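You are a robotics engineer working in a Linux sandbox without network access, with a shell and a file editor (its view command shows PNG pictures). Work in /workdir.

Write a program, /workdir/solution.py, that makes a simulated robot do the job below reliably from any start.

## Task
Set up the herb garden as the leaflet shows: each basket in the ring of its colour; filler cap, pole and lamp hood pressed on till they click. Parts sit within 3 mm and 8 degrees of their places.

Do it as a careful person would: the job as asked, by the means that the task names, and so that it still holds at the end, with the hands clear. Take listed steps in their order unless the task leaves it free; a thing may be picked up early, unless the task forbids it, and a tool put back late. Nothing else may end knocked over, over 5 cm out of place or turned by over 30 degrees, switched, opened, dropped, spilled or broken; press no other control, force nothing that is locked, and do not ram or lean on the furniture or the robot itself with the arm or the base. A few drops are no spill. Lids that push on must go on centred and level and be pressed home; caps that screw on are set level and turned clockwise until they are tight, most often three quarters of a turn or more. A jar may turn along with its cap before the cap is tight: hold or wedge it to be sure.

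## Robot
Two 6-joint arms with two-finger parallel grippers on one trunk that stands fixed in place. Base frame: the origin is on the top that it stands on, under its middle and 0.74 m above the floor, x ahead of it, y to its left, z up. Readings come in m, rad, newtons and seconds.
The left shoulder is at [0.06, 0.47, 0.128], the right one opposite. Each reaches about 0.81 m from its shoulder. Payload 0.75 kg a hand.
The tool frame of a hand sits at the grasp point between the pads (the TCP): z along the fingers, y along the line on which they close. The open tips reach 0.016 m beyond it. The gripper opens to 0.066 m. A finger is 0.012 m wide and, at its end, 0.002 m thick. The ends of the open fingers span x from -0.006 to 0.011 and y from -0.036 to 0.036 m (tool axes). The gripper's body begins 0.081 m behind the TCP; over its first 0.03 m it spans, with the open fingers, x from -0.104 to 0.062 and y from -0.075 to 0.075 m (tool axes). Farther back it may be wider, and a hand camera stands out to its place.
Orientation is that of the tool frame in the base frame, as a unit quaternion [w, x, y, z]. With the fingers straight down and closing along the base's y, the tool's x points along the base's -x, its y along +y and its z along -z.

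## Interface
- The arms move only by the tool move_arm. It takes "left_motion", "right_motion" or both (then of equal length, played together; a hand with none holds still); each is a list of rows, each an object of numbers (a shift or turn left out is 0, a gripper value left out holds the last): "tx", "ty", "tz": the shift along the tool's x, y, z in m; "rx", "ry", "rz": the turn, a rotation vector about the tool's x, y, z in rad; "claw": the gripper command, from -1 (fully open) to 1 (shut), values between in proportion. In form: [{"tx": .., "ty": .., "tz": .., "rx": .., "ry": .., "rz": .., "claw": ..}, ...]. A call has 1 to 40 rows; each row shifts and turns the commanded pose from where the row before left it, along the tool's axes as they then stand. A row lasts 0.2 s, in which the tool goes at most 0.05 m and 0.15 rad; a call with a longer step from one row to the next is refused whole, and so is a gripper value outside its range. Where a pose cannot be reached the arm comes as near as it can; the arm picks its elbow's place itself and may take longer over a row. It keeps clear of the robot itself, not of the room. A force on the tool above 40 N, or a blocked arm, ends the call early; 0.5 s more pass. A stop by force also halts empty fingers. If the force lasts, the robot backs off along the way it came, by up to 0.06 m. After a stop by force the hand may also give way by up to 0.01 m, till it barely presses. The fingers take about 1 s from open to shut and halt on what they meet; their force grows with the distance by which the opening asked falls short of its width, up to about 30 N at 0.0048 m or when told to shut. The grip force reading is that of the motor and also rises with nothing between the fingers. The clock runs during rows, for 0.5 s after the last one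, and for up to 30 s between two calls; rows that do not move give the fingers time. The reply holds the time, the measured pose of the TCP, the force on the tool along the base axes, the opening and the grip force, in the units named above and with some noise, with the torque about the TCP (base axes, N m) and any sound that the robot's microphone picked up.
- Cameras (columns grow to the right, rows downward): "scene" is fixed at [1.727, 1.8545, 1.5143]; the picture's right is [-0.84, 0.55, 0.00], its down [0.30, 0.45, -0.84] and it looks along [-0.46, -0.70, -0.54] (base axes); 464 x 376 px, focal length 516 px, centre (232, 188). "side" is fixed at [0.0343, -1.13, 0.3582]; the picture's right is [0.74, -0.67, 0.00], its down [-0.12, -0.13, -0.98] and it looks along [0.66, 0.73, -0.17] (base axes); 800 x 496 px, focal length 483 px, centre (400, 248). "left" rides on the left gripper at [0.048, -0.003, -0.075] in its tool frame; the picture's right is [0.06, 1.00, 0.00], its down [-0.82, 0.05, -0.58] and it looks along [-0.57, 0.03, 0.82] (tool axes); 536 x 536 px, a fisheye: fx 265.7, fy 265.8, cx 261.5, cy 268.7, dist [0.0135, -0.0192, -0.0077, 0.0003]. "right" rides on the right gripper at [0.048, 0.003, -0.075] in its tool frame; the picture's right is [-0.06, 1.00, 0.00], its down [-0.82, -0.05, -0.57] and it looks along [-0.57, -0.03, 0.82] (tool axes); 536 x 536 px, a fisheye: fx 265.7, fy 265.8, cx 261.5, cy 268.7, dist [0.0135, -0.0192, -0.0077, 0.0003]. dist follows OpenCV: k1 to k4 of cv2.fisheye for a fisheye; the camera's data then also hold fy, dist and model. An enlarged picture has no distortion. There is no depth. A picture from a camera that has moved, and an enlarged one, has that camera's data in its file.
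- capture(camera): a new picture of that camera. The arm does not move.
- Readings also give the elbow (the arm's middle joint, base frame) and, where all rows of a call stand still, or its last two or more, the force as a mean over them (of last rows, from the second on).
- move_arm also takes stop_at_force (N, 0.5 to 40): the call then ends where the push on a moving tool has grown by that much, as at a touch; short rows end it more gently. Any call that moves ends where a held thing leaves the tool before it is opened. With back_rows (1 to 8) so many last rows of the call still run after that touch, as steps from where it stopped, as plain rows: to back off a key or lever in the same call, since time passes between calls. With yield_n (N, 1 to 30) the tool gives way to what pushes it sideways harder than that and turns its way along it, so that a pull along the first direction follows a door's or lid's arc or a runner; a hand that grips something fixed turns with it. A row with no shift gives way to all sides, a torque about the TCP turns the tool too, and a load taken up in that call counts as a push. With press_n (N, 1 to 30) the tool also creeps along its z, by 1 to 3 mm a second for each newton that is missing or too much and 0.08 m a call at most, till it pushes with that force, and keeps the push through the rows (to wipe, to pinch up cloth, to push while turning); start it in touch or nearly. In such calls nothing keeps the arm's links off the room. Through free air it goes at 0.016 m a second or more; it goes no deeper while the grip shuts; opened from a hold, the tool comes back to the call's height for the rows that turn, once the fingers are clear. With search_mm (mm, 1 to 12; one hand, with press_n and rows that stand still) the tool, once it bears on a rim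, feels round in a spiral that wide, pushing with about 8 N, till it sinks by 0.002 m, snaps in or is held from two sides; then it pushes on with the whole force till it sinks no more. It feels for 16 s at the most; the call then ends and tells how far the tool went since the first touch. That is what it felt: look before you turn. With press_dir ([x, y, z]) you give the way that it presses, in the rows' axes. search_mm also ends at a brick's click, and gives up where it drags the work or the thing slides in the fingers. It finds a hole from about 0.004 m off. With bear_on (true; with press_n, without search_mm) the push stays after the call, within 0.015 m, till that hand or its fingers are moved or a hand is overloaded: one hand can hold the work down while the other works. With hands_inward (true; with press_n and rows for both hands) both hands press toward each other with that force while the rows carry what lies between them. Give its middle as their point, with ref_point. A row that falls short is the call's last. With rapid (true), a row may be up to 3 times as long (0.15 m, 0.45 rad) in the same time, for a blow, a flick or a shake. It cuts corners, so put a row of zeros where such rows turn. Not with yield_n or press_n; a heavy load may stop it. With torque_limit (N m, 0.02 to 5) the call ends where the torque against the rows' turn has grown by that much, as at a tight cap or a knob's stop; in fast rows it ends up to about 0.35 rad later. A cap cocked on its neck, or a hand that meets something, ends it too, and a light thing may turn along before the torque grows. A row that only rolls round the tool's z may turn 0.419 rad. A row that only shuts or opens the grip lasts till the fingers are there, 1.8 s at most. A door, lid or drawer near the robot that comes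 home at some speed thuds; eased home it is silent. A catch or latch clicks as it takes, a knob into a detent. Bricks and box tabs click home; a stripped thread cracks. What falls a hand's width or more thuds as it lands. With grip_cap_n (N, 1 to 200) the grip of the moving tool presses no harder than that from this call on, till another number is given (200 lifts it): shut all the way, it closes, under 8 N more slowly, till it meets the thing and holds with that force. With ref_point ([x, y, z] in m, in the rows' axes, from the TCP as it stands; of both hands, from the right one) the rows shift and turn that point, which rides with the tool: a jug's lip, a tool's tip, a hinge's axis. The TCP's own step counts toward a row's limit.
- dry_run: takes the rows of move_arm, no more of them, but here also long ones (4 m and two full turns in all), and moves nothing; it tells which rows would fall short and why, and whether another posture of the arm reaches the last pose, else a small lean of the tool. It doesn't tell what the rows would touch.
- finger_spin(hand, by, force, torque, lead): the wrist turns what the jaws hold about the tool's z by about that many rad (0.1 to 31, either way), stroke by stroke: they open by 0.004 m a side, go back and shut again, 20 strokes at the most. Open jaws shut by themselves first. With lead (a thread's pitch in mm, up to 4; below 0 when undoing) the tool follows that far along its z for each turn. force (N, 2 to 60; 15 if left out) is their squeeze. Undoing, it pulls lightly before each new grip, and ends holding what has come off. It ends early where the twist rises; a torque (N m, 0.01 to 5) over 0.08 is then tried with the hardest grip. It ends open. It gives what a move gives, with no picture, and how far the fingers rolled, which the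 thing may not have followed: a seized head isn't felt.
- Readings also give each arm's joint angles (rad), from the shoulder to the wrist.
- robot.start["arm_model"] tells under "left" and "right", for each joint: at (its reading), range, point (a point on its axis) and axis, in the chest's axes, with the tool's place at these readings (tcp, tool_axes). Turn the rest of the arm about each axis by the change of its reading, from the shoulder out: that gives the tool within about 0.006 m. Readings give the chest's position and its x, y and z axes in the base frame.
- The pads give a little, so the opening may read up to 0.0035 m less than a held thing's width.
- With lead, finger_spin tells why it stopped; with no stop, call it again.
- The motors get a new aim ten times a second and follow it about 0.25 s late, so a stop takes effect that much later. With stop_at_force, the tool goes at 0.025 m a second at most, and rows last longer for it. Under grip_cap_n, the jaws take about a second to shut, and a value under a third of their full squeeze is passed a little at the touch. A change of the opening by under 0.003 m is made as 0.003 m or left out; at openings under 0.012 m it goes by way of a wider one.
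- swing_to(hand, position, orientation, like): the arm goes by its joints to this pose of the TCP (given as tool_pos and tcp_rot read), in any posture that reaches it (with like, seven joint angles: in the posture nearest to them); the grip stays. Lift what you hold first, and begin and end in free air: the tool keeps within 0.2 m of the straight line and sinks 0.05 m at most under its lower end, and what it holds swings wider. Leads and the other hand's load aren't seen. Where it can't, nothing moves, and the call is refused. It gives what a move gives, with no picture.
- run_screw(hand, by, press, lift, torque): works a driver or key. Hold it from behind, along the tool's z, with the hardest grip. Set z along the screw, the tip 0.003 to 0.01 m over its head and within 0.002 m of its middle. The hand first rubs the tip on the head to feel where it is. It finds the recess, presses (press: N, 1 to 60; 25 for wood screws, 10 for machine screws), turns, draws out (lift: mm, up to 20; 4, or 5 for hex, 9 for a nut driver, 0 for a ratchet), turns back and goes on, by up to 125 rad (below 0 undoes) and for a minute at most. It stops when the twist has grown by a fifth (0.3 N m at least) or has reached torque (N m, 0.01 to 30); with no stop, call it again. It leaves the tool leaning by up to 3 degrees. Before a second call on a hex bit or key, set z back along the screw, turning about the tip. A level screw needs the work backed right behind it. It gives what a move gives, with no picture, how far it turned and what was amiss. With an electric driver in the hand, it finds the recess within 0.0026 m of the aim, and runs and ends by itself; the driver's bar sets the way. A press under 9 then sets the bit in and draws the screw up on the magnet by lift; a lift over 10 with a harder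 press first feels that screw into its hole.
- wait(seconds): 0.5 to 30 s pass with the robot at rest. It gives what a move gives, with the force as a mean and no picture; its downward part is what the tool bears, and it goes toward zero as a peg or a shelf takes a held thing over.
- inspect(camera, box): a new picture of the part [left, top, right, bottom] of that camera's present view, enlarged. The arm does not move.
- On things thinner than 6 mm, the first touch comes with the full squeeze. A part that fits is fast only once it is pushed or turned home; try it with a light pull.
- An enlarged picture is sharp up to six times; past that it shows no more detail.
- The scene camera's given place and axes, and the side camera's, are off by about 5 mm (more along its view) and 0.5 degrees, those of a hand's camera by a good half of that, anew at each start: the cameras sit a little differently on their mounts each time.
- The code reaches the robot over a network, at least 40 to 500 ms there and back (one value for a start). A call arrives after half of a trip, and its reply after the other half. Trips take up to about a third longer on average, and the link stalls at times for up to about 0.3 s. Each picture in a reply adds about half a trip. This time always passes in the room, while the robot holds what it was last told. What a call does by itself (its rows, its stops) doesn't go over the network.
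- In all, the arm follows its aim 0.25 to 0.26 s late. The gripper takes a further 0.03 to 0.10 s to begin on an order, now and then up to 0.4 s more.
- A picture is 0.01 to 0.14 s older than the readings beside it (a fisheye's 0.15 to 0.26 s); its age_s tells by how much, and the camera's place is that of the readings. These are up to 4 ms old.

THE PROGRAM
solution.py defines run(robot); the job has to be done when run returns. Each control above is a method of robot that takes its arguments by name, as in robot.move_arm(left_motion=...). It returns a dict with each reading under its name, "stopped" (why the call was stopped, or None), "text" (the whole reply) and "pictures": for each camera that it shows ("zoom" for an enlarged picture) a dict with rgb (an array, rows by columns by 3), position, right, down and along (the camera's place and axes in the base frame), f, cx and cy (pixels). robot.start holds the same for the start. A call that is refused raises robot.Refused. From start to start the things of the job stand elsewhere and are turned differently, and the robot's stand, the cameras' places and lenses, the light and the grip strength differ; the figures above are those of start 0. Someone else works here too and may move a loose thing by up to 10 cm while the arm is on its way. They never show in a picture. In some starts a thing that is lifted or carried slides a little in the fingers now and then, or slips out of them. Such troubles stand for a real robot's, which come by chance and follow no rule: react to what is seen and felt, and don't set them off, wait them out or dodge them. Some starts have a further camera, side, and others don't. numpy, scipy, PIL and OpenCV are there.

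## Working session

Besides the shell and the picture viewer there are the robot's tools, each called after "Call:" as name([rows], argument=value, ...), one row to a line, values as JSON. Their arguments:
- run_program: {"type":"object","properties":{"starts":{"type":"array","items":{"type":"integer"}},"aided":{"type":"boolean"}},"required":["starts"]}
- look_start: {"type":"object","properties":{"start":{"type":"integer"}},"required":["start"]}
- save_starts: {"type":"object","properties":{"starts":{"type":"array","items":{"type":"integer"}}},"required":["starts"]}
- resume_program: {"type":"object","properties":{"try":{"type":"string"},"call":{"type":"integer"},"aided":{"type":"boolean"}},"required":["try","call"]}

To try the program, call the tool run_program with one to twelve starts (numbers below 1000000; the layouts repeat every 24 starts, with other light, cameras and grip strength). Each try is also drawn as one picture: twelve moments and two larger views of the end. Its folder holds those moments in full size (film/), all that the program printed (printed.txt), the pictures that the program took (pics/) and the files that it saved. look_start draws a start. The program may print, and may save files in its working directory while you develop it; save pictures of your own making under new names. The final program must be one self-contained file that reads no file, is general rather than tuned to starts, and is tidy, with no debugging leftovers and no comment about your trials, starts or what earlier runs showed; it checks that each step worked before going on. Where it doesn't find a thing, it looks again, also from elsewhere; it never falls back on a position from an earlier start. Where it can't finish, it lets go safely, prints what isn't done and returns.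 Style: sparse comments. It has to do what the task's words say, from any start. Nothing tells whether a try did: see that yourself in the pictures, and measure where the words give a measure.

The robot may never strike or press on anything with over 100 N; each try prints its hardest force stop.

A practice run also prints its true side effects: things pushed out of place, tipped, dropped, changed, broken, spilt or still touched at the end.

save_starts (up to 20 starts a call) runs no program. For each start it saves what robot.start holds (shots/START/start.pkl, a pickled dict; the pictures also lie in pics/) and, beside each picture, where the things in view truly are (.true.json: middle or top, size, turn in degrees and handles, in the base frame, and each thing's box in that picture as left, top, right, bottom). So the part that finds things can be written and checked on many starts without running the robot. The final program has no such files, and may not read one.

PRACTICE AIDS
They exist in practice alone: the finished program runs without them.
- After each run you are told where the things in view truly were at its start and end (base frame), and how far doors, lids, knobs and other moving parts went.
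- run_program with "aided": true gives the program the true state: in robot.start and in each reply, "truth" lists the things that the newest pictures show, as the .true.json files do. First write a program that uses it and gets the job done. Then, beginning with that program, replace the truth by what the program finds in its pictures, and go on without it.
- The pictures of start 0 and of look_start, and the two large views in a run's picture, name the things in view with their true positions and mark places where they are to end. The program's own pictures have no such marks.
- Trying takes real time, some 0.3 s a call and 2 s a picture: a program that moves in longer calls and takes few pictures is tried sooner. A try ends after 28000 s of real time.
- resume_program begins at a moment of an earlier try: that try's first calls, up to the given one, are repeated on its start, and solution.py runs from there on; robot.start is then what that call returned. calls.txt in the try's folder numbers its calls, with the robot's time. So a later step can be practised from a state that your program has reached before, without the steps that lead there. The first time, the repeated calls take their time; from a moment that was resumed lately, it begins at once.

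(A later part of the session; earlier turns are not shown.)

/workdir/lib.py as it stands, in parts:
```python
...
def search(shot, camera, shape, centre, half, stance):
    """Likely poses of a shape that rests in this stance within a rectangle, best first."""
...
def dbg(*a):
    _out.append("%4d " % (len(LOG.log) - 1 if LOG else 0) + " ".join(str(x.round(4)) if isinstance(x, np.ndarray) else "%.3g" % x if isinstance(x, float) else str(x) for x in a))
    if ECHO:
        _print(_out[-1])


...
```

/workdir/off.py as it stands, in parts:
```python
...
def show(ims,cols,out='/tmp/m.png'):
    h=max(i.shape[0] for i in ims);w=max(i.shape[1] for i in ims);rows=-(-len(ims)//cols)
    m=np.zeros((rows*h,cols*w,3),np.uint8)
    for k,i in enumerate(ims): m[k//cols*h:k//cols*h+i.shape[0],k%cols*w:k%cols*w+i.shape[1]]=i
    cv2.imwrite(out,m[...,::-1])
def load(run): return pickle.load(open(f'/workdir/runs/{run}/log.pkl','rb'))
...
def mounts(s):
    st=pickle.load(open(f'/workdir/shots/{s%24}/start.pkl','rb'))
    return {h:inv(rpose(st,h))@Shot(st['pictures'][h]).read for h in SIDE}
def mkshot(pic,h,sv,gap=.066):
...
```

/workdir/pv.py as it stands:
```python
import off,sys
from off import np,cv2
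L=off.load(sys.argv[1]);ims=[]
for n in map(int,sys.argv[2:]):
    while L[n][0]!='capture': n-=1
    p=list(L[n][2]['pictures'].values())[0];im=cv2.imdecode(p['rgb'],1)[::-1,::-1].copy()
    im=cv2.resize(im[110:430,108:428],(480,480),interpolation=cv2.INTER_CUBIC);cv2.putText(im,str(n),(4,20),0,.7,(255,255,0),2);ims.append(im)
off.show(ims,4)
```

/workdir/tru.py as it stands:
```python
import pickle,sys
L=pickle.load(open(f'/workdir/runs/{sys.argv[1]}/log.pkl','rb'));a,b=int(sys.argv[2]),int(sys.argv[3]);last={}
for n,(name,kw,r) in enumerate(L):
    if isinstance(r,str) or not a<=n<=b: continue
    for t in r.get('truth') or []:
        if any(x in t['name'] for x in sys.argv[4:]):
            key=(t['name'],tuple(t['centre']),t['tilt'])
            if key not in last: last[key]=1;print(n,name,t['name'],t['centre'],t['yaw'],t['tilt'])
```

Call:
run_program(starts=[44,45,46,47,48,49,50,51], aided=true)

```text
start 44: the program ran to its end; ended at 641 s after 365 calls; force stops 0; side effects: none; picture: runs/018_start44/film.png
truly, at the start (base frame, m): herb garden tank middle [0.488, 0.078, 0.038], turned -32.0 degrees; water pump middle [0.539, 0.441, 0.025], turned 87.0 degrees; grow deck middle [0.405, -0.225, 0.018], turned 90.0 degrees; green seed basket middle [0.61, -0.225, 0.026], turned 90.0 degrees; peat cone middle [0.61, -0.283, 0.029], turned 90.0 degrees; sprouting dome middle [0.605, 0.292, 0.021], turned 87.0 degrees; yellow seed basket middle [0.535, -0.283, 0.026], turned 90.0 degrees; peat cone middle [0.596, -0.152, 0.029], turned 100.0 degrees; sprouting dome middle [0.617, 0.382, 0.021], turned 176.0 degrees; red seed basket middle [0.61, -0.341, 0.026], turned 90.0 degrees; sprouting dome middle [0.614, 0.441, 0.021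], turned 87.0 degrees; purple seed basket middle [0.61, -0.109, 0.026], turned 90.0 degrees; peat cone middle [0.504, -0.221, 0.029], turned 104.0 degrees; sprouting dome middle [0.531, 0.296, 0.021], turned 87.0 degrees; blue seed basket middle [0.506, -0.161, 0.026], turned 103.0 degrees; peat cone middle [0.535, -0.109, 0.029], turned 90.0 degrees
truly, at the end (base frame, m): herb garden tank middle [0.457, 0.031, 0.038], turned 1.0 degrees; water pump middle [0.458, 0.017, 0.025], turned 2.0 degrees; grow deck middle [0.457, 0.018, 0.081], turned 2.0 degrees; green seed basket middle [0.61, -0.225, 0.026], turned 90.0 degrees; peat cone middle [0.61, -0.283, 0.029], turned 90.0 degrees; sprouting dome middle [0.605, 0.292, 0.021], turned 87.0 degrees; yellow seed basket middle [0.535, -0.283, 0.026], turned 90.0 degrees; peat cone middle [0.596, -0.152, 0.029], turned 100.0 degrees; sprouting dome middle [0.617, 0.382, 0.021], turned 176.0 degrees; red seed basket middle [0.638, -0.304, 0.032], turned -146.0 degrees; sprouting dome middle [0.614, 0.441, 0.021], turned 87.0 degrees; purple seed basket middle [0.61, -0.109, 0.026], turned 90.0 degrees; peat cone middle [0.504, -0.221, 0.029], turned 104.0 degrees; sprouting dome middle [0.531, 0.296, 0.021], turned 87.0 degrees; blue seed basket middle [0.506, -0.161, 0.026], turned 103.0 degrees; peat cone middle [0.535, -0.109, 0.029], turned 90.0 degrees
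Trying again: the red basket has slipped.
Stopped: the red basket is not to be seen. Not done: baskets, cones, domes, filler cap, pole, lamp hood.
cpu 98 calls 366

start 45: the program ran to its end; ended at 691 s after 367 calls; force stops 0; side effects: none; picture: runs/018_start45/film.png
truly, at the start (base frame, m): herb garden tank middle [0.476, 0.12, 0.038], turned 14.0 degrees; water pump middle [0.505, 0.475, 0.025], turned -151.0 degrees; grow deck middle [0.411, -0.225, 0.018], turned 90.0 degrees; green seed basket middle [0.616, -0.223, 0.026], turned 90.0 degrees; peat cone middle [0.639, -0.288, 0.029], turned -73.0 degrees; sprouting dome middle [0.611, 0.331, 0.021], turned -7.0 degrees; yellow seed basket middle [0.541, -0.282, 0.026], turned 90.0 degrees; peat cone middle [0.594, -0.156, 0.029], turned -66.0 degrees; sprouting dome middle [0.597, 0.394, 0.021], turned 91.0 degrees; red seed basket middle [0.617, -0.339, 0.026], turned 90.0 degrees; peat cone middle [0.542, -0.34, 0.029], turned 90.0 degrees; sprouting dome middle [0.596, 0.469, 0.021], turned 91.0 degrees; purple seed basket middle [0.643, -0.089, 0.026], turned -125.0 degrees; peat cone middle [0.541, -0.224, 0.029], turned 90.0 degrees; sprouting dome middle [0.523, 0.318, 0.021], turned 91.0 degrees; blue seed basket middle [0.54, -0.166, 0.026], turned 90.0 degrees
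truly, at the end (base frame, m): herb garden tank middle [0.457, 0.038, 0.038], turned 2.0 degrees; water pump middle [0.457, 0.025, 0.025], turned 2.0 degrees; grow deck middle [0.458, 0.026, 0.081], turned 2.0 degrees; green seed basket middle [0.616, -0.223, 0.026], turned 90.0 degrees; peat cone middle [0.639, -0.288, 0.029], turned -73.0 degrees; sprouting dome middle [0.611, 0.331, 0.021], turned -7.0 degrees; yellow seed basket middle [0.541, -0.282, 0.026], turned 90.0 degrees; peat cone middle [0.594, -0.156, 0.029], turned -66.0 degrees; sprouting dome middle [0.597, 0.394, 0.021], turned 91.0 degrees; red seed basket middle [0.617, -0.339, 0.026], turned 90.0 degrees; peat cone middle [0.542, -0.34, 0.029], turned 90.0 degrees; sprouting dome middle [0.596, 0.469, 0.021], turned 91.0 degrees; purple seed basket middle [0.643, -0.089, 0.026], turned -125.0 degrees; peat cone middle [0.541, -0.224, 0.029], turned 90.0 degrees; sprouting dome middle [0.523, 0.318, 0.021], turned 91.0 degrees; blue seed basket middle [0.546, -0.163, 0.028], turned 82.0 degrees
Trying again: the blue basket has slipped.
Stopped: the blue basket is not to be seen. Not done: baskets, cones, domes, filler cap, pole, lamp hood.
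cpu 84 calls 368

start 46: the program ran to its end; ended at 666 s after 372 calls; force stops 0; side effects: none; picture: runs/018_start46/film.png
truly, at the start (base frame, m): herb garden tank middle [0.482, 0.1, 0.038], turned 75.0 degrees; water pump middle [0.52, 0.466, 0.025], turned 94.0 degrees; grow deck middle [0.405, -0.225, 0.018], turned 90.0 degrees; green seed basket middle [0.61, -0.225, 0.026], turned 90.0 degrees; peat cone middle [0.61, -0.283, 0.029], turned 90.0 degrees; sprouting dome middle [0.605, 0.326, 0.021], turned 94.0 degrees; yellow seed basket middle [0.535, -0.283, 0.026], turned 90.0 degrees; peat cone middle [0.587, -0.144, 0.029], turned 9.0 degrees; sprouting dome middle [0.6, 0.401, 0.021], turned 94.0 degrees; red seed basket middle [0.64, -0.341, 0.026], turned -64.0 degrees; peat cone middle [0.513, -0.347, 0.029], turned 89.0 degrees; sprouting dome middle [0.591, 0.49, 0.021], turned 3.0 degrees; purple seed basket middle [0.638, -0.112, 0.026], turned 116.0 degrees; peat cone middle [0.535, -0.225, 0.029], turned 90.0 degrees; sprouting dome middle [0.521, 0.321, 0.021], turned -155.0 degrees; blue seed basket middle [0.535, -0.167, 0.026], turned 90.0 degrees
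truly, at the end (base frame, m): herb garden tank middle [0.452, 0.039, 0.038], turned 2.0 degrees; water pump middle [0.452, 0.025, 0.025], turned 2.0 degrees; grow deck middle [0.454, 0.026, 0.081], turned 2.0 degrees; green seed basket middle [0.61, -0.225, 0.026], turned 90.0 degrees; peat cone middle [0.61, -0.283, 0.029], turned 90.0 degrees; sprouting dome middle [0.605, 0.326, 0.021], turned 94.0 degrees; yellow seed basket middle [0.535, -0.283, 0.026], turned 90.0 degrees; peat cone middle [0.587, -0.144, 0.029], turned 9.0 degrees; sprouting dome middle [0.6, 0.401, 0.021], turned 94.0 degrees; red seed basket middle [0.64, -0.341, 0.026], turned -64.0 degrees; peat cone middle [0.513, -0.347, 0.029], turned 89.0 degrees; sprouting dome middle [0.591, 0.49, 0.021], turned 3.0 degrees; purple seed basket middle [0.638, -0.112, 0.026], turned 116.0 degrees; peat cone middle [0.535, -0.225, 0.029], turned 90.0 degrees; sprouting dome middle [0.521, 0.321, 0.021], turned -155.0 degrees; blue seed basket middle [0.506, -0.12, 0.032], turned -59.0 degrees
Trying again: the blue basket has slipped.
Stopped: the blue basket is not to be seen. Not done: baskets, cones, domes, filler cap, pole, lamp hood.
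cpu 87 calls 373

start 47: the program ran to its end; ended at 497 s after 346 calls; force stops 0; side effects: none; picture: runs/018_start47/film.png
truly, at the start (base frame, m): herb garden tank middle [0.528, 0.101, 0.038], turned -68.0 degrees; water pump middle [0.547, 0.479, 0.025], turned -91.0 degrees; grow deck middle [0.405, -0.225, 0.018], turned 90.0 degrees; green seed basket middle [0.61, -0.225, 0.026], turned 90.0 degrees; peat cone middle [0.61, -0.283, 0.029], turned 90.0 degrees; sprouting dome middle [0.61, 0.315, 0.021], turned 90.0 degrees; yellow seed basket middle [0.535, -0.283, 0.026], turned 90.0 degrees; peat cone middle [0.583, -0.176, 0.029], turned 110.0 degrees; sprouting dome middle [0.61, 0.39, 0.021], turned 90.0 degrees; red seed basket middle [0.61, -0.341, 0.026], turned 90.0 degrees; peat cone middle [0.535, -0.341, 0.029], turned 90.0 degrees; sprouting dome middle [0.61, 0.465, 0.021], turned 90.0 degrees; purple seed basket middle [0.61, -0.109, 0.026], turned 90.0 degrees; peat cone middle [0.501, -0.227, 0.029], turned 115.0 degrees; sprouting dome middle [0.535, 0.315, 0.021], turned 90.0 degrees; blue seed basket middle [0.535, -0.167, 0.026], turned 90.0 degrees
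truly, at the end (base frame, m): herb garden tank middle [0.451, 0.029, 0.038], turned 0.0 degrees; water pump middle [0.451, 0.014, 0.025], turned -180.0 degrees; grow deck middle [0.45, 0.016, 0.081], turned 0.0 degrees; green seed basket middle [0.36, -0.013, 0.067], turned 87.0 degrees; peat cone middle [0.61, -0.283, 0.029], turned 90.0 degrees; sprouting dome middle [0.61, 0.315, 0.021], turned 90.0 degrees; yellow seed basket middle [0.451, -0.012, 0.067], turned 165.0 degrees; peat cone middle [0.583, -0.176, 0.029], turned 110.0 degrees; sprouting dome middle [0.61, 0.39, 0.021], turned 90.0 degrees; red seed basket middle [0.54, -0.012, 0.067], turned 136.0 degrees; peat cone middle [0.535, -0.341, 0.029], turned 90.0 degrees; sprouting dome middle [0.61, 0.465, 0.021], turned 90.0 degrees; purple seed basket middle [0.406, 0.044, 0.067], turned 129.0 degrees; peat cone middle [0.501, -0.227, 0.029], turned 115.0 degrees; blue seed basket middle [0.495, -0.196, 0.026], turned 179.0 degrees; peat cone middle [0.535, -0.109, 0.029], turned 90.0 degrees
Trying again: the blue basket has slipped.
Stopped: there is no way to take the blue basket. Not done: baskets, cones, domes, filler cap, pole, lamp hood.
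cpu 66 calls 347

start 48: the program ran to its end; ended at 1461 s after 1023 calls; force stops 0; side effects: none; picture: runs/018_start48/film.png
truly, at the start (base frame, m): herb garden tank middle [0.483, 0.097, 0.038], turned 138.0 degrees; water pump middle [0.5, 0.461, 0.025], turned -176.0 degrees; grow deck middle [0.422, -0.233, 0.018], turned 94.0 degrees; green seed basket middle [0.626, -0.22, 0.026], turned 94.0 degrees; peat cone middle [0.63, -0.277, 0.029], turned 94.0 degrees; sprouting dome middle [0.612, 0.309, 0.021], turned 92.0 degrees; yellow seed basket middle [0.555, -0.282, 0.026], turned 94.0 degrees; peat cone middle [0.583, -0.164, 0.029], turned -58.0 degrees; sprouting dome middle [0.609, 0.384, 0.021], turned 92.0 degrees; red seed basket middle [0.633, -0.335, 0.026], turned 94.0 degrees; peat cone middle [0.559, -0.34, 0.029], turned 94.0 degrees; sprouting dome middle [0.607, 0.459, 0.021], turned 92.0 degrees; purple seed basket middle [0.619, -0.104, 0.026], turned 94.0 degrees; peat cone middle [0.519, -0.237, 0.029], turned 109.0 degrees; sprouting dome middle [0.537, 0.307, 0.021], turned 92.0 degrees; blue seed basket middle [0.514, -0.172, 0.026], turned -57.0 degrees
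truly, at the end (base frame, m): herb garden tank middle [0.436, 0.157, 0.038], turned -2.0 degrees; grow deck middle [0.436, 0.143, 0.081], turned -2.0 degrees; green seed basket middle [0.345, 0.118, 0.067], turned 151.0 degrees; peat cone middle [0.345, 0.117, 0.073], turned 71.0 degrees; sprouting dome middle [0.344, 0.118, 0.096], turned 64.0 degrees; yellow seed basket middle [0.434, 0.115, 0.067], turned -163.0 degrees; peat cone middle [0.483, 0.171, 0.073], turned -32.0 degrees; sprouting dome middle [0.482, 0.171, 0.096], turned 66.0 degrees; red seed basket middle [0.526, 0.111, 0.067], turned 138.0 degrees; peat cone middle [0.392, 0.174, 0.073], turned 119.0 degrees; sprouting dome middle [0.391, 0.175, 0.096], turned -112.0 degrees; purple seed basket middle [0.391, 0.174, 0.067], turned 125.0 degrees; peat cone middle [0.435, 0.115, 0.073], turned 118.0 degrees; sprouting dome middle [0.435, 0.116, 0.096], turned 62.0 degrees; blue seed basket middle [0.483, 0.171, 0.067], turned -27.0 degrees; peat cone middle [0.527, 0.11, 0.073], turned -31.0 degrees
Trying again: the blue basket has slipped.
Trying again: the cone has slipped.
Trying again: the dome has slipped.
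Trying again: the filler cap has slipped.
The herb garden is set up; filler cap, pole and lamp hood have clicked.
cpu 115 calls 1024

start 49: the program ran to its end; ended at 536 s after 339 calls; force stops 0; side effects: none; picture: runs/018_start49/film.png
truly, at the start (base frame, m): herb garden tank middle [0.502, 0.09, 0.038], turned 147.0 degrees; water pump middle [0.536, 0.472, 0.025], turned 86.0 degrees; grow deck middle [0.405, -0.225, 0.018], turned 90.0 degrees; green seed basket middle [0.61, -0.225, 0.026], turned 90.0 degrees; peat cone middle [0.644, -0.292, 0.029], turned 67.0 degrees; sprouting dome middle [0.6, 0.322, 0.021], turned 86.0 degrees; yellow seed basket middle [0.535, -0.283, 0.026], turned 90.0 degrees; peat cone middle [0.61, -0.167, 0.029], turned 90.0 degrees; sprouting dome middle [0.606, 0.396, 0.021], turned 86.0 degrees; red seed basket middle [0.61, -0.341, 0.026], turned 90.0 degrees; peat cone middle [0.535, -0.341, 0.029], turned 90.0 degrees; sprouting dome middle [0.614, 0.461, 0.021], turned -113.0 degrees; purple seed basket middle [0.61, -0.109, 0.026], turned 90.0 degrees; peat cone middle [0.535, -0.225, 0.029], turned 90.0 degrees; sprouting dome middle [0.497, 0.321, 0.021], turned 90.0 degrees; blue seed basket middle [0.535, -0.167, 0.026], turned 90.0 degrees
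truly, at the end (base frame, m): herb garden tank middle [0.456, 0.039, 0.038], turned 3.0 degrees; water pump middle [0.456, 0.025, 0.025], turned 3.0 degrees; grow deck middle [0.457, 0.026, 0.081], turned 3.0 degrees; green seed basket middle [0.368, -0.006, 0.067], turned 147.0 degrees; peat cone middle [0.644, -0.292, 0.029], turned 67.0 degrees; sprouting dome middle [0.6, 0.322, 0.021], turned 86.0 degrees; yellow seed basket middle [0.488, -0.26, 0.026], turned 54.0 degrees; peat cone middle [0.61, -0.167, 0.029], turned 90.0 degrees; sprouting dome middle [0.606, 0.396, 0.021], turned 86.0 degrees; red seed basket middle [0.549, 0.003, 0.067], turned 152.0 degrees; peat cone middle [0.535, -0.341, 0.029], turned 90.0 degrees; sprouting dome middle [0.614, 0.461, 0.021], turned -113.0 degrees; purple seed basket middle [0.411, 0.053, 0.067], turned 147.0 degrees; peat cone middle [0.535, -0.225, 0.029], turned 90.0 degrees; sprouting dome middle [0.497, 0.321, 0.021], turned 90.0 degrees; blue seed basket middle [0.5, 0.06, 0.067], turned 64.0 degrees
Trying again: the yellow basket has slipped.
Stopped: there is no way to take the yellow basket. Not done: baskets, cones, domes, filler cap, pole, lamp hood.
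cpu 69 calls 340

start 50: the program ran to its end; ended at 1003 s after 649 calls; force stops 0; side effects: none; picture: runs/018_start50/film.png
truly, at the start (base frame, m): herb garden tank middle [0.502, 0.111, 0.038], turned -174.0 degrees; water pump middle [0.512, 0.448, 0.025], turned 175.0 degrees; grow deck middle [0.415, -0.226, 0.018], turned 91.0 degrees; green seed basket middle [0.62, -0.222, 0.026], turned 91.0 degrees; peat cone middle [0.605, -0.292, 0.029], turned 121.0 degrees; sprouting dome middle [0.618, 0.302, 0.021], turned 92.0 degrees; yellow seed basket middle [0.546, -0.281, 0.026], turned 91.0 degrees; peat cone middle [0.589, -0.157, 0.029], turned 44.0 degrees; sprouting dome middle [0.616, 0.377, 0.021], turned 92.0 degrees; red seed basket middle [0.595, -0.337, 0.026], turned 175.0 degrees; peat cone middle [0.547, -0.339, 0.029], turned 91.0 degrees; sprouting dome middle [0.613, 0.452, 0.021], turned 92.0 degrees; purple seed basket middle [0.618, -0.106, 0.026], turned 91.0 degrees; peat cone middle [0.545, -0.223, 0.029], turned 91.0 degrees; sprouting dome middle [0.553, 0.303, 0.021], turned 84.0 degrees; blue seed basket middle [0.518, -0.162, 0.026], turned -60.0 degrees
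truly, at the end (base frame, m): herb garden tank middle [0.448, 0.032, 0.038], turned 2.0 degrees; water pump middle [0.448, 0.019, 0.025], turned 2.0 degrees; grow deck middle [0.449, 0.019, 0.081], turned 2.0 degrees; green seed basket middle [0.36, -0.011, 0.067], turned 180.0 degrees; peat cone middle [0.62, -0.326, 0.029], turned 118.0 degrees; sprouting dome middle [0.618, 0.302, 0.021], turned 92.0 degrees; yellow seed basket middle [0.449, -0.009, 0.067], turned 96.0 degrees; peat cone middle [0.611, -0.189, 0.029], turned 41.0 degrees; sprouting dome middle [0.616, 0.377, 0.021], turned 92.0 degrees; red seed basket middle [0.607, -0.369, 0.026], turned 172.0 degrees; peat cone middle [0.559, -0.369, 0.029], turned 88.0 degrees; sprouting dome middle [0.613, 0.452, 0.021], turned 92.0 degrees; purple seed basket middle [0.403, 0.048, 0.067], turned 101.0 degrees; peat cone middle [0.563, -0.253, 0.029], turned 88.0 degrees; sprouting dome middle [0.553, 0.303, 0.021], turned 84.0 degrees; blue seed basket middle [0.492, 0.05, 0.067], turned -175.0 degrees
Trying again: the deck is not where it was.
Trying again: the blue basket is not where it was.
Trying again: the green basket is not where it was.
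Trying again: the cone is not where it was.
Trying again: the cone is not where it was.
Trying again: the blue basket has slipped.
Trying again: the yellow basket is not where it was.
Trying again: the cone is not where it was.
Trying again: the purple basket is not where it was.
Trying again: the cone is not where it was.
Trying again: the red basket is not where it was.
Trying again: the cone is not where it was.
Stopped: too many setbacks with the baskets. Not done: baskets, cones, domes, filler cap, pole, lamp hood.
cpu 87 calls 650

start 51: the program ran to its end; ended at 513 s after 337 calls; force stops 0; side effects: none; picture: runs/018_start51/film.png
truly, at the start (base frame, m): herb garden tank middle [0.505, 0.134, 0.038], turned -10.0 degrees; water pump middle [0.538, 0.474, 0.025], turned 88.0 degrees; grow deck middle [0.423, -0.219, 0.018], turned 89.0 degrees; green seed basket middle [0.628, -0.222, 0.026], turned 89.0 degrees; peat cone middle [0.627, -0.28, 0.029], turned 89.0 degrees; sprouting dome middle [0.607, 0.326, 0.021], turned 88.0 degrees; yellow seed basket middle [0.552, -0.279, 0.026], turned 89.0 degrees; peat cone middle [0.628, -0.164, 0.029], turned 89.0 degrees; sprouting dome middle [0.61, 0.401, 0.021], turned 88.0 degrees; red seed basket middle [0.626, -0.338, 0.026], turned 89.0 degrees; peat cone middle [0.551, -0.337, 0.029], turned 89.0 degrees; sprouting dome middle [0.621, 0.47, 0.021], turned -71.0 degrees; purple seed basket middle [0.629, -0.106, 0.026], turned 89.0 degrees; peat cone middle [0.553, -0.221, 0.029], turned 89.0 degrees; sprouting dome middle [0.532, 0.329, 0.021], turned 88.0 degrees; blue seed basket middle [0.553, -0.163, 0.026], turned 89.0 degrees
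truly, at the end (base frame, m): herb garden tank middle [0.459, 0.034, 0.038], turned 2.0 degrees; water pump middle [0.459, 0.02, 0.025], turned 2.0 degrees; grow deck middle [0.46, 0.021, 0.081], turned 2.0 degrees; green seed basket middle [0.371, -0.009, 0.067], turned 88.0 degrees; peat cone middle [0.627, -0.28, 0.029], turned 89.0 degrees; sprouting dome middle [0.607, 0.326, 0.021], turned 88.0 degrees; yellow seed basket middle [0.599, -0.301, 0.026], turned 30.0 degrees; peat cone middle [0.628, -0.164, 0.029], turned 89.0 degrees; sprouting dome middle [0.61, 0.401, 0.021], turned 88.0 degrees; red seed basket middle [0.55, -0.006, 0.067], turned 141.0 degrees; peat cone middle [0.551, -0.337, 0.029], turned 89.0 degrees; sprouting dome middle [0.621, 0.47, 0.021], turned -71.0 degrees; purple seed basket middle [0.415, 0.05, 0.067], turned 163.0 degrees; peat cone middle [0.553, -0.221, 0.029], turned 89.0 degrees; sprouting dome middle [0.532, 0.329, 0.021], turned 88.0 degrees; blue seed basket middle [0.503, 0.052, 0.067], turned 71.0 degrees
Trying again: the yellow basket has slipped.
Stopped: there is no way to take the yellow basket. Not done: baskets, cones, domes, filler cap, pole, lamp hood.
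cpu 67 calls 338
```

```bash
cd /workdir; export OMP_NUM_THREADS=1; for s in 44 45 46 47 49 51; do echo == $s; n=$(grep INJECT runs/018_start$s/dbg.txt | head -1 | awk '{print $1}'); python3 tru.py 018_start$s $n $((n+8)) basket | tail -n +6 | cut -c1-100 | tail -2; awk -v n=$n '$1>=n' runs/018_start$s/dbg.txt | grep -E "INJECT|found|SEEK|CLOSER|CANDID|choose|RESTAGE" | head -9 | cut -c1-120; done; python3 - <<'E'
import off,re
from off import np,cv2
ims=[]
for s in (44,45,46,47,49,51):
    L=off.load(f'018_start{s}');t=open(f'runs/018_start{s}/dbg.txt').read()
    n0=int(re.search(r'(\d+) SEEK \w+ basket',t[t.index('INJECT'):]).group(1));k=0
    for n in range(n0,0,-1):
        if L[n][0]=='capture' and k<2:
            k+=1;p=list(L[n][2]['pictures'].values())[0];im=cv2.imdecode(p['rgb'],1)[::-1,::-1].copy()
            im=cv2.resize(im[270:450,178:358],(450,450),interpolation=cv2.INTER_CUBIC);cv2.putText(im,f'{s}:{n}',(4,20),0,.7,(255,255,0),2);ims.append(im)
off.show(ims,4)
E
```

```text
== 44
187 move_arm red seed basket [0.639, -0.302, 0.032] -144.0 156
188 move_arm red seed basket [0.638, -0.304, 0.032] -146.0 156
 186 INJECT red basket 0.0354
 204 SEEK red basket [ 0.6056 -0.3468  0.    ] 1
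 216 SEEK red basket [ 0.6056 -0.3468  0.    ] 1
 228 SEEK red basket [ 0.57 -0.24  0.  ] 1
 240 SEEK red basket [ 0.57 -0.48  0.  ] 1
 252 SEEK red basket [ 0.33 -0.24  0.  ] 1
 264 SEEK red basket [ 0.33 -0.48  0.  ] 1
 276 SEEK red basket [0.57 0.   0.  ] 1
 288 SEEK red basket [0.33 0.   0.  ] 1
== 45
188 move_arm blue seed basket [0.546, -0.163, 0.028] 82.0 26
 187 INJECT blue basket 0.0452
 205 SEEK blue basket [ 0.5371 -0.1686  0.    ] 1
 217 SEEK blue basket [ 0.5371 -0.1686  0.    ] 1
 229 SEEK blue basket [ 0.57 -0.24  0.  ] 1
 241 SEEK blue basket [0.57 0.   0.  ] 1
 253 SEEK blue basket [ 0.33 -0.24  0.  ] 1
 265 SEEK blue basket [0.33 0.   0.  ] 1
 277 SEEK blue basket [ 0.57 -0.48  0.  ] 1
 289 SEEK blue basket [ 0.33 -0.48  0.  ] 1
== 46
182 move_arm blue seed basket [0.505, -0.118, 0.033] -61.0 153
183 move_arm blue seed basket [0.506, -0.12, 0.032] -59.0 153
 181 INJECT blue basket 0.0402
 199   found 0.726 [ 0.5128 -0.1208  0.0541] -56.8 3.04
 199 SEEK blue basket [ 0.5404 -0.173   0.    ] 2
 211 CLOSER 0.552 3
 211 CANDIDATE True [ 0.5127 -0.1197  0.0558  3.0426 -1.2758]
 223 SEEK blue basket [ 0.5404 -0.173   0.    ] 1
 235 SEEK blue basket [ 0.57 -0.24  0.  ] 1
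 247 SEEK blue basket [0.57 0.   0.  ] 1
 259 SEEK blue basket [ 0.33 -0.24  0.  ] 1
== 47
185 move_arm blue seed basket [0.495, -0.197, 0.027] 179.0 178
186 move_arm blue seed basket [0.495, -0.196, 0.026] 179.0 180
 184 INJECT blue basket 0.0377
 202   found 0.968 [ 0.4982 -0.1968  0.0481] 63.6 3.13
 202 SEEK blue basket [ 0.5449 -0.1602  0.    ] 2
 214 CLOSER 0.951 3
 214 CANDIDATE False [ 0.4984 -0.1963  0.0475  3.1386  3.0037]
 214   choose right 0.0162
 246   choose right 0.014
 280   choose right 0.0135
 313   choose right 0.0105
== 49
281 move_arm yellow seed basket [0.488, -0.26, 0.027] 54.0 178
282 move_arm yellow seed basket [0.488, -0.26, 0.026] 54.0 180
 280 INJECT yellow basket 0.0397
 298   found 0.919 [ 0.4839 -0.2662  0.0492] -45.3 3.14
 298 SEEK yellow basket [ 0.5352 -0.2919  0.    ] 2
 310 CLOSER 0.965 3
 310 CANDIDATE False [ 0.4839 -0.2665  0.0485  3.1391  0.4664]
 310   choose right 0.0115
 337   choose right -1.03
 337   choose left -0.986
 337 RESTAGE yellow basket -0.00663 54 1.29
== 51
250 move_arm yellow seed basket [0.596, -0.3, 0.028] 30.0 174
251 move_arm yellow seed basket [0.599, -0.301, 0.026] 30.0 180
 249 INJECT yellow basket 0.0384
 267   found 0.895 [ 0.5989 -0.3007  0.0481] -64.8 3.13
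 267 SEEK yellow basket [ 0.5446 -0.2783  0.    ] 2
 279 CLOSER 0.942 3
 279 CANDIDATE False [ 0.599  -0.3007  0.0481  3.1392 -0.3271]
 279   choose right 0.0122
 308   choose right 0.0106
 335   choose right -1.02
 335   choose left -0.981
```

View /tmp/m.png

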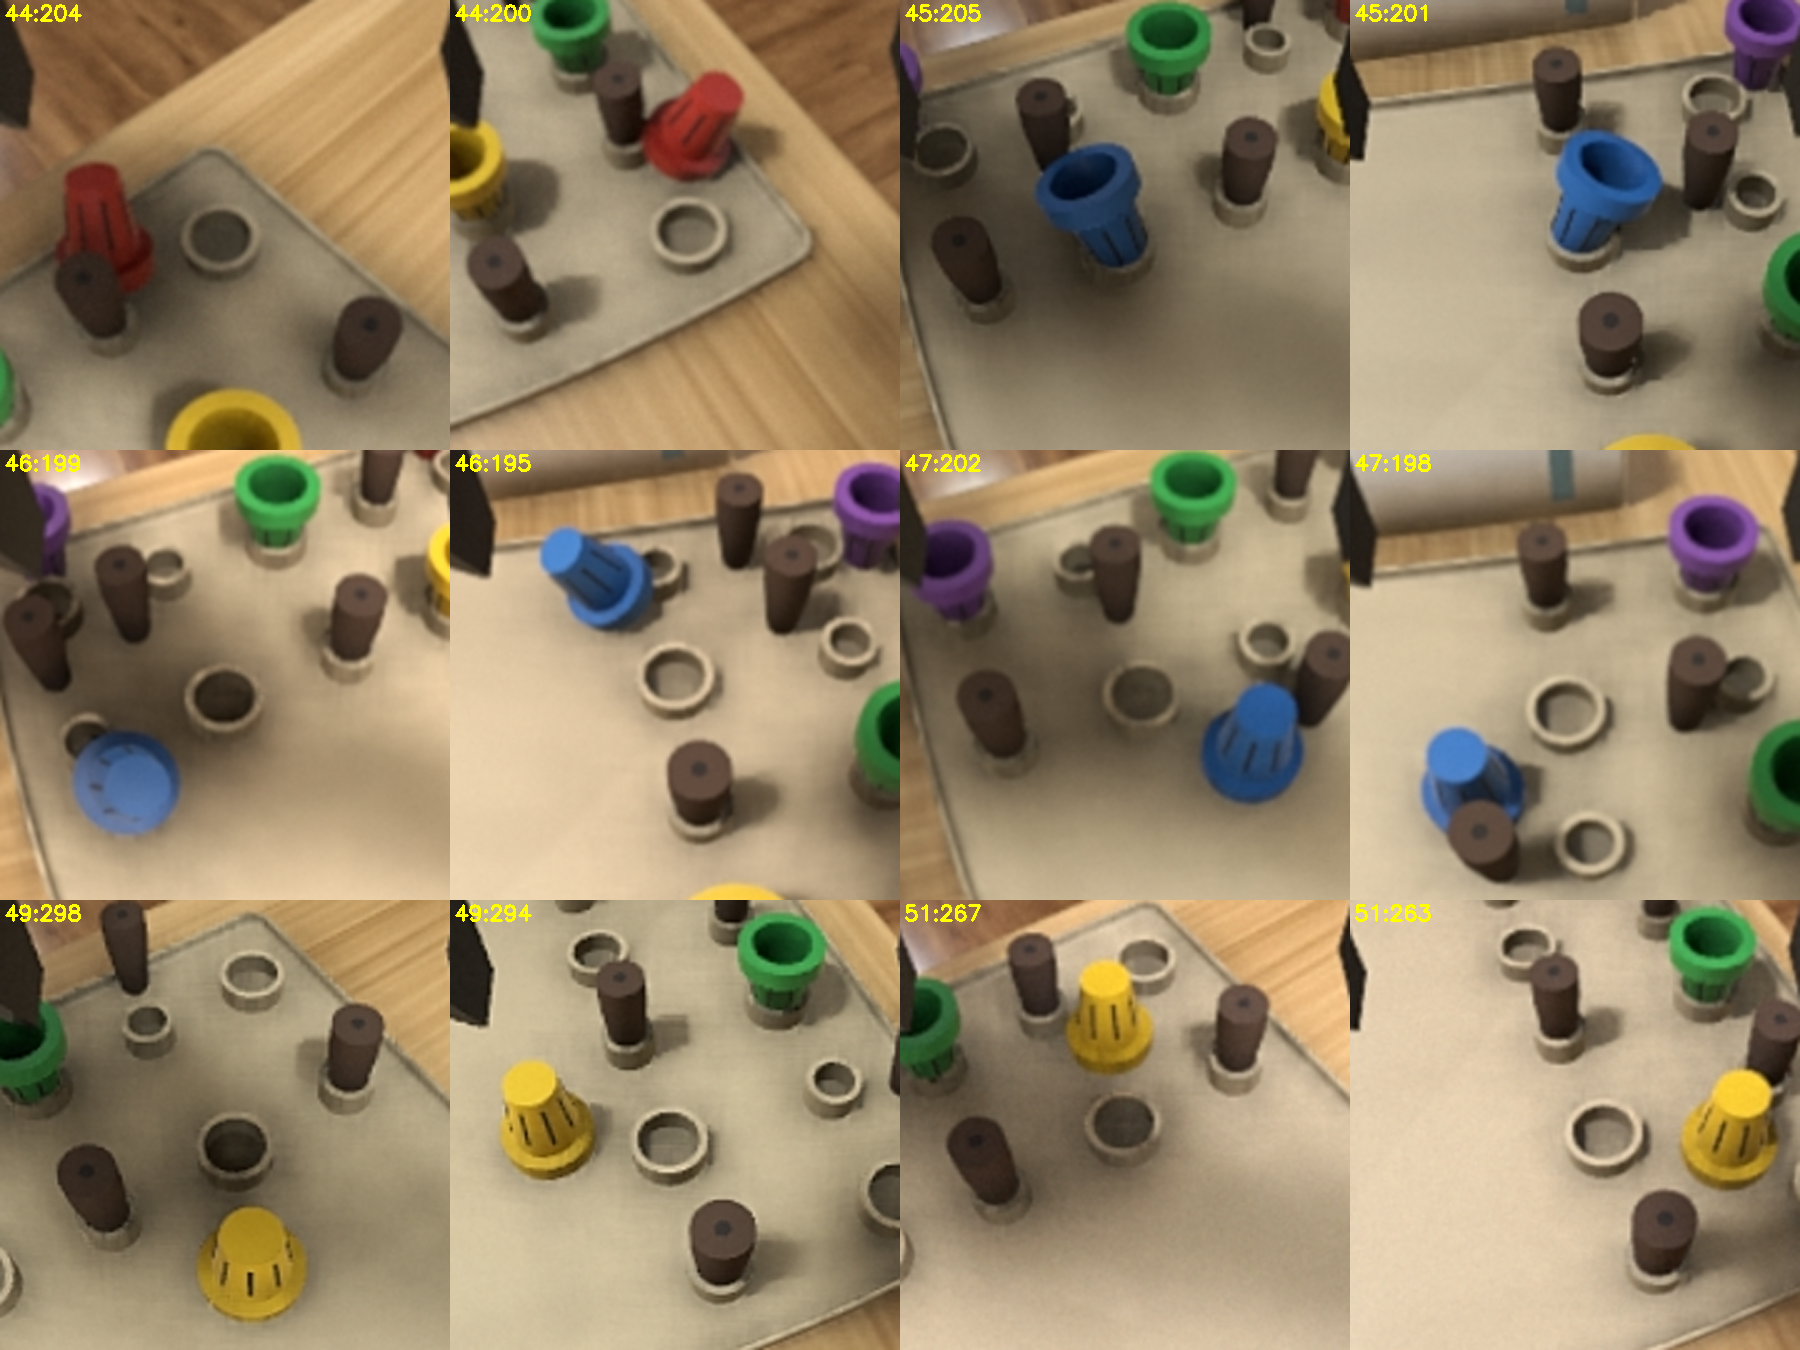

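```bash
cd /workdir; export OMP_NUM_THREADS=1; python3 - <<'E'
import off
L=off.load('018_start50');last={}
for n,(name,kw,r) in enumerate(L[:200]):
    if isinstance(r,str): continue
    for t in r.get('truth') or []:
        if 'basket' in t['name'] or 'deck' in t['name']:
            c=tuple(t['centre'])
            if t['name'] in last and max(abs(a-b) for a,b in zip(c,last[t['name']]))>.01 and n<135: print(n,name,list(kw)[:1],t['name'],last[t['name']],c,t['yaw'])
            last[t['name']]=c
E
grep -E "carry|SETBACK|SEEK|CANDID|drag" runs/018_start50/dbg.txt | cut -c1-130 | head -24; for s in 44 45 46 47 48 49 50 51; do grep -A16 " drag " runs/018_start$s/dbg.txt | grep -E " drag |fit (tank|deck) [0-9.]+ (0.[6-9]|1)" | awk '/drag/{d=$0;next}{if(d!=""&&($5>0.75)){print substr(d,1,40), "->", substr($0,6); d=""}}' | cut -c1-130; done
```

```text
68 move_arm ['left_motion'] grow deck (0.415, -0.226, 0.018) (0.423, -0.239, 0.018) 90.0
68 move_arm ['left_motion'] green seed basket (0.62, -0.222, 0.026) (0.628, -0.238, 0.026) 91.0
68 move_arm ['left_motion'] yellow seed basket (0.546, -0.281, 0.026) (0.554, -0.297, 0.026) 90.0
68 move_arm ['left_motion'] red seed basket (0.595, -0.337, 0.026) (0.602, -0.352, 0.026) 175.0
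68 move_arm ['left_motion'] purple seed basket (0.618, -0.106, 0.026) (0.627, -0.122, 0.026) 91.0
68 move_arm ['left_motion'] blue seed basket (0.518, -0.162, 0.026) (0.526, -0.177, 0.026) -60.0
69 move_arm ['left_motion'] grow deck (0.423, -0.239, 0.018) (0.433, -0.248, 0.018) 88.0
69 move_arm ['left_motion'] green seed basket (0.628, -0.238, 0.026) (0.638, -0.256, 0.026) 88.0
69 move_arm ['left_motion'] yellow seed basket (0.554, -0.297, 0.026) (0.561, -0.311, 0.026) 88.0
69 move_arm ['left_motion'] red seed basket (0.602, -0.352, 0.026) (0.607, -0.369, 0.026) 172.0
69 move_arm ['left_motion'] purple seed basket (0.627, -0.122, 0.026) (0.643, -0.14, 0.026) 88.0
69 move_arm ['left_motion'] blue seed basket (0.526, -0.177, 0.026) (0.539, -0.191, 0.026) -63.0
  56 drag [0.5099 0.1232] -174 grip 12 [-0.047 -0.061  0.07 ] [59.      0.0041] 61
  76 carry left pump [0.5235 0.4476 0.0037] 0.0448 grip 42 to [0.4646 0.0917 0.0039]
 107 drag [0.4637 0.0921] 0.0745 grip 16 [-0.047  0.061  0.07 ] [11.      0.0077] 11
 125 carry right deck [ 0.4231 -0.2259  0.016 ] 0 grip 30 to [0.4573 0.0173 0.0789]
 131 SETBACK the deck is not where it was
 143 SEEK deck [ 0.4231 -0.2259  0.    ] 2
 143 CANDIDATE False [ 0.4408 -0.2482  0.0162  0.0025  1.5241]
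 143 carry right deck [ 0.4408 -0.2482  0.0162] 0.00249 grip 30 to [0.4573 0.0173 0.0789]
 186 carry right blue basket [ 0.5259 -0.1625  0.0032] 0.0216 grip 9 to [0.5021 0.0501 0.0453]
 193 SETBACK the blue basket is not where it was
 205 SEEK blue basket [ 0.5266 -0.162   0.    ] 2
 217 CANDIDATE False [ 0.546  -0.1921  0.0045  0.0382  0.3243]
 217 carry right blue basket [ 0.546  -0.1921  0.0045] 0.0382 grip 8 to [0.5021 0.0501 0.0453]
 222 SETBACK the green basket is not where it was
 234 SEEK green basket [ 0.62  -0.223  0.   ] 2
 246 CANDIDATE False [ 0.6453 -0.258   0.0048  0.0258 -0.5292]
 246 carry right blue basket [ 0.5475 -0.1912  0.0036] 0.00316 grip 8 to [0.5021 0.0501 0.0453]
 251 SETBACK the cone is not where it was
 263 SEEK cone [ 0.5518 -0.1086  0.    ] 8
 275 CANDIDATE False [ 0.5761 -0.1391  0.0042  0.0137  0.3549]
 275 carry right blue basket [ 0.5477 -0.191   0.0037] 0.00308 grip 8 to [0.5021 0.0501 0.0453]
 280 SETBACK the cone is not where it was
 292 SEEK cone [ 0.5973 -0.1582  0.    ] 7
 304 CANDIDATE False [ 0.6191 -0.1909  0.0043  0.0032  0.2498]
  56 drag [0.4783 0.0663] -32.7 grip 16  ->   fit tank 0.966 0.885 [ 0.3 -1.3  0.4 -4.1  4.  51.8]
 107 drag [0.4641 0.0806] 2.7 grip 16 [- ->   fit tank 0.96 0.915 [ 4.5  1.6  0.3 -2.8  4.3 17.7]
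  56 drag [0.4769 0.1071] 14.1 grip 16 [ ->   fit tank 0.961 0.885 [  1.6   2.3   0.   -0.7  -0.3 -16.6]
 106 drag [0.4657 0.1099] -0.866 grip 16 ->   fit tank 0.952 0.89 [ 5.3  2.2 -0.2 -1.8 -0.  29.7]
  56 drag [0.4972 0.0906] 74.8 grip 25 [ ->   fit tank 0.975 0.897 [ -2.6   0.4  -0.5  -5.7   5.5 -50.6]
 104 drag [0.4625 0.093 ] -2.73 grip 16  ->   fit tank 0.986 0.872 [ 5.6  3.3 -0.4 -5.6  4.5 23.6]
  56 drag [0.5166 0.0959] -67.6 grip 38  ->   fit tank 0.979 0.885 [-3.1  1.   0.1 -5.4  7.5 60.7]
 106 drag [0.4602 0.0949] 3.53 grip 16 [ ->   fit tank 0.965 0.878 [ 1.6 -0.2  0.5 -7.4  7.6 -2.1]
  56 drag [0.5104 0.0948] 146 grip 25 [0 ->   fit tank 0.969 0.909 [ -5.7   3.1  -0.1  -1.5   3.8 -64.9]
 105 drag [0.4589 0.0941] -3.8 grip 16 [ ->   fit tank 0.96 0.921 [ 6.2  4.7 -0.2 -4.4  4.3 35.9]
  56 drag [0.5099 0.1232] -174 grip 12 [ ->   fit tank 0.966 0.881 [-0.7  4.5 -0.1 -3.4  3.7 57.2]
 107 drag [0.4637 0.0921] 0.0745 grip 16 ->   fit tank 0.979 0.89 [ 7.   2.1 -0.1 -3.   3.5 20.1]
  56 drag [0.5027 0.1211] -9.67 grip 16  ->   fit tank 0.993 0.904 [ 3.2  3.7  0.3 -2.6  2.7 55.8]
 104 drag [0.4664 0.1059] 3.31 grip 16 [ ->   fit tank 0.973 0.909 [ 8.5  5.   0.1 -2.1  4.5 25.2]
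```

```bash
cd /workdir; export OMP_NUM_THREADS=1; python3 - <<'E'
import off,numpy as np
L=off.load('018_start50')
for n in range(56,77):
    name,kw,r=L[n]
    tr={t['name']:t for t in r.get('truth') or []}
    f=lambda k:(tr[k]['centre'],tr[k]['yaw']) if k in tr else None
    print(n,name,len(kw.get('left_motion',[])),r.get('clock'),r.get('left_tool_pos'),r.get('left_contact_force'),r.get('left_finger_gap'),f('herb garden tank'),f('grow deck'))
E
grep -E "stations" runs/018_start50/dbg.txt; python3 pv.py 018_start50 60 63 76; ls runs/018_start50/film | head -20
```

```text
56 capture 0 None None None None ([0.502, 0.111, 0.038], -174.0) ([0.415, -0.226, 0.018], 91.0)
57 swing_to 0 103.6 [0.4802, 0.1178, 0.1696] [4.9, -4.4, 1.3] 0.0659 ([0.502, 0.111, 0.038], -174.0) ([0.415, -0.226, 0.018], 91.0)
58 move_arm 31 110.4 [0.5389, 0.1975, 0.1185] [-9.2, 5.5, -2.6] 0.0245 ([0.502, 0.111, 0.038], -174.0) ([0.415, -0.226, 0.018], 91.0)
59 wait 0 111.5 [0.5395, 0.1978, 0.1185] [-10.1, 3.8, -2.5] 0.0245 ([0.502, 0.111, 0.038], -174.0) ([0.415, -0.226, 0.018], 91.0)
60 capture 0 None None None None ([0.502, 0.111, 0.038], -174.0) ([0.415, -0.226, 0.018], 91.0)
61 move_arm 5 113.4 [0.5411, 0.1942, 0.0726] [1.7, -0.1, 1.7] 0.0245 ([0.502, 0.111, 0.038], -174.0) ([0.415, -0.226, 0.018], 91.0)
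62 wait 0 114.5 [0.5412, 0.1939, 0.0721] [1.1, -0.8, 1.2] 0.0245 ([0.502, 0.111, 0.038], -174.0) ([0.415, -0.226, 0.018], 91.0)
63 capture 0 None None None None ([0.502, 0.111, 0.038], -174.0) ([0.415, -0.226, 0.018], 91.0)
64 move_arm 2 115.8 [0.5426, 0.1956, 0.0701] [2.6, -1.4, 2.0] 0.0245 ([0.502, 0.111, 0.038], -174.0) ([0.415, -0.226, 0.018], 91.0)
65 move_arm 2 116.8 [0.5422, 0.1947, 0.0699] [-1.1, 0.6, 1.5] 0.0245 ([0.502, 0.111, 0.038], -174.0) ([0.415, -0.226, 0.018], 91.0)
66 move_arm 2 117.9 [0.5422, 0.1948, 0.0697] [-0.2, 0.4, 1.4] 0.0245 ([0.502, 0.111, 0.038], -174.0) ([0.415, -0.226, 0.018], 91.0)
67 move_arm 1 119.1 [0.5428, 0.196, 0.0694] [-1.7, 1.8, 2.9] 0.0029 ([0.502, 0.111, 0.038], -174.0) ([0.415, -0.226, 0.018], 91.0)
68 move_arm 40 127.8 [0.3737, 0.0958, 0.0713] [-7.2, 7.1, 2.2] 0.0079 ([0.453, 0.059, 0.039], -76.0) ([0.423, -0.239, 0.018], 90.0)
69 move_arm 21 133.0 [0.4079, 0.0382, 0.0688] [-5.7, 6.5, -1.7] 0.0043 ([0.463, 0.096, 0.038], -8.0) ([0.433, -0.248, 0.018], 88.0)
70 move_arm 4 134.4 [0.4106, 0.0402, 0.0688] [5.5, -5.0, -2.7] 0.0029 ([0.456, 0.107, 0.038], 0.0) ([0.433, -0.248, 0.018], 88.0)
71 move_arm 1 135.6 [0.4113, 0.0412, 0.0692] [4.4, -5.1, -0.8] 0.0238 ([0.456, 0.107, 0.038], 0.0) ([0.433, -0.248, 0.018], 88.0)
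72 move_arm 4 137.0 [0.4091, 0.0448, 0.1115] [-7.4, 7.4, -2.2] 0.0238 ([0.456, 0.107, 0.038], 0.0) ([0.433, -0.248, 0.018], 88.0)
73 swing_to 0 137.9 [0.409, 0.0448, 0.1118] [0.5, -0.2, -0.3] 0.0238 ([0.456, 0.107, 0.038], 0.0) ([0.433, -0.248, 0.018], 88.0)
74 move_arm 10 140.7 [0.4087, 0.1491, 0.2015] [6.4, -4.8, 1.0] 0.0659 ([0.456, 0.107, 0.038], 0.0) ([0.433, -0.248, 0.018], 88.0)
75 wait 0 141.8 [0.4087, 0.1495, 0.2013] [6.6, -4.2, 1.1] 0.0659 ([0.456, 0.107, 0.038], 0.0) ([0.433, -0.248, 0.018], 88.0)
76 capture 0 None None None None ([0.456, 0.107, 0.038], 0.0) ([0.433, -0.248, 0.018], 88.0)
  56 stations -0.0872 0.262
00_0s.png
01_34s.png
02_58s.png
03_128s.png
04_184s.png
05_235s.png
06_329s.png
07_417s.png
08_584s.png
09_813s.png
10_902s.png
11_1003s.png
```

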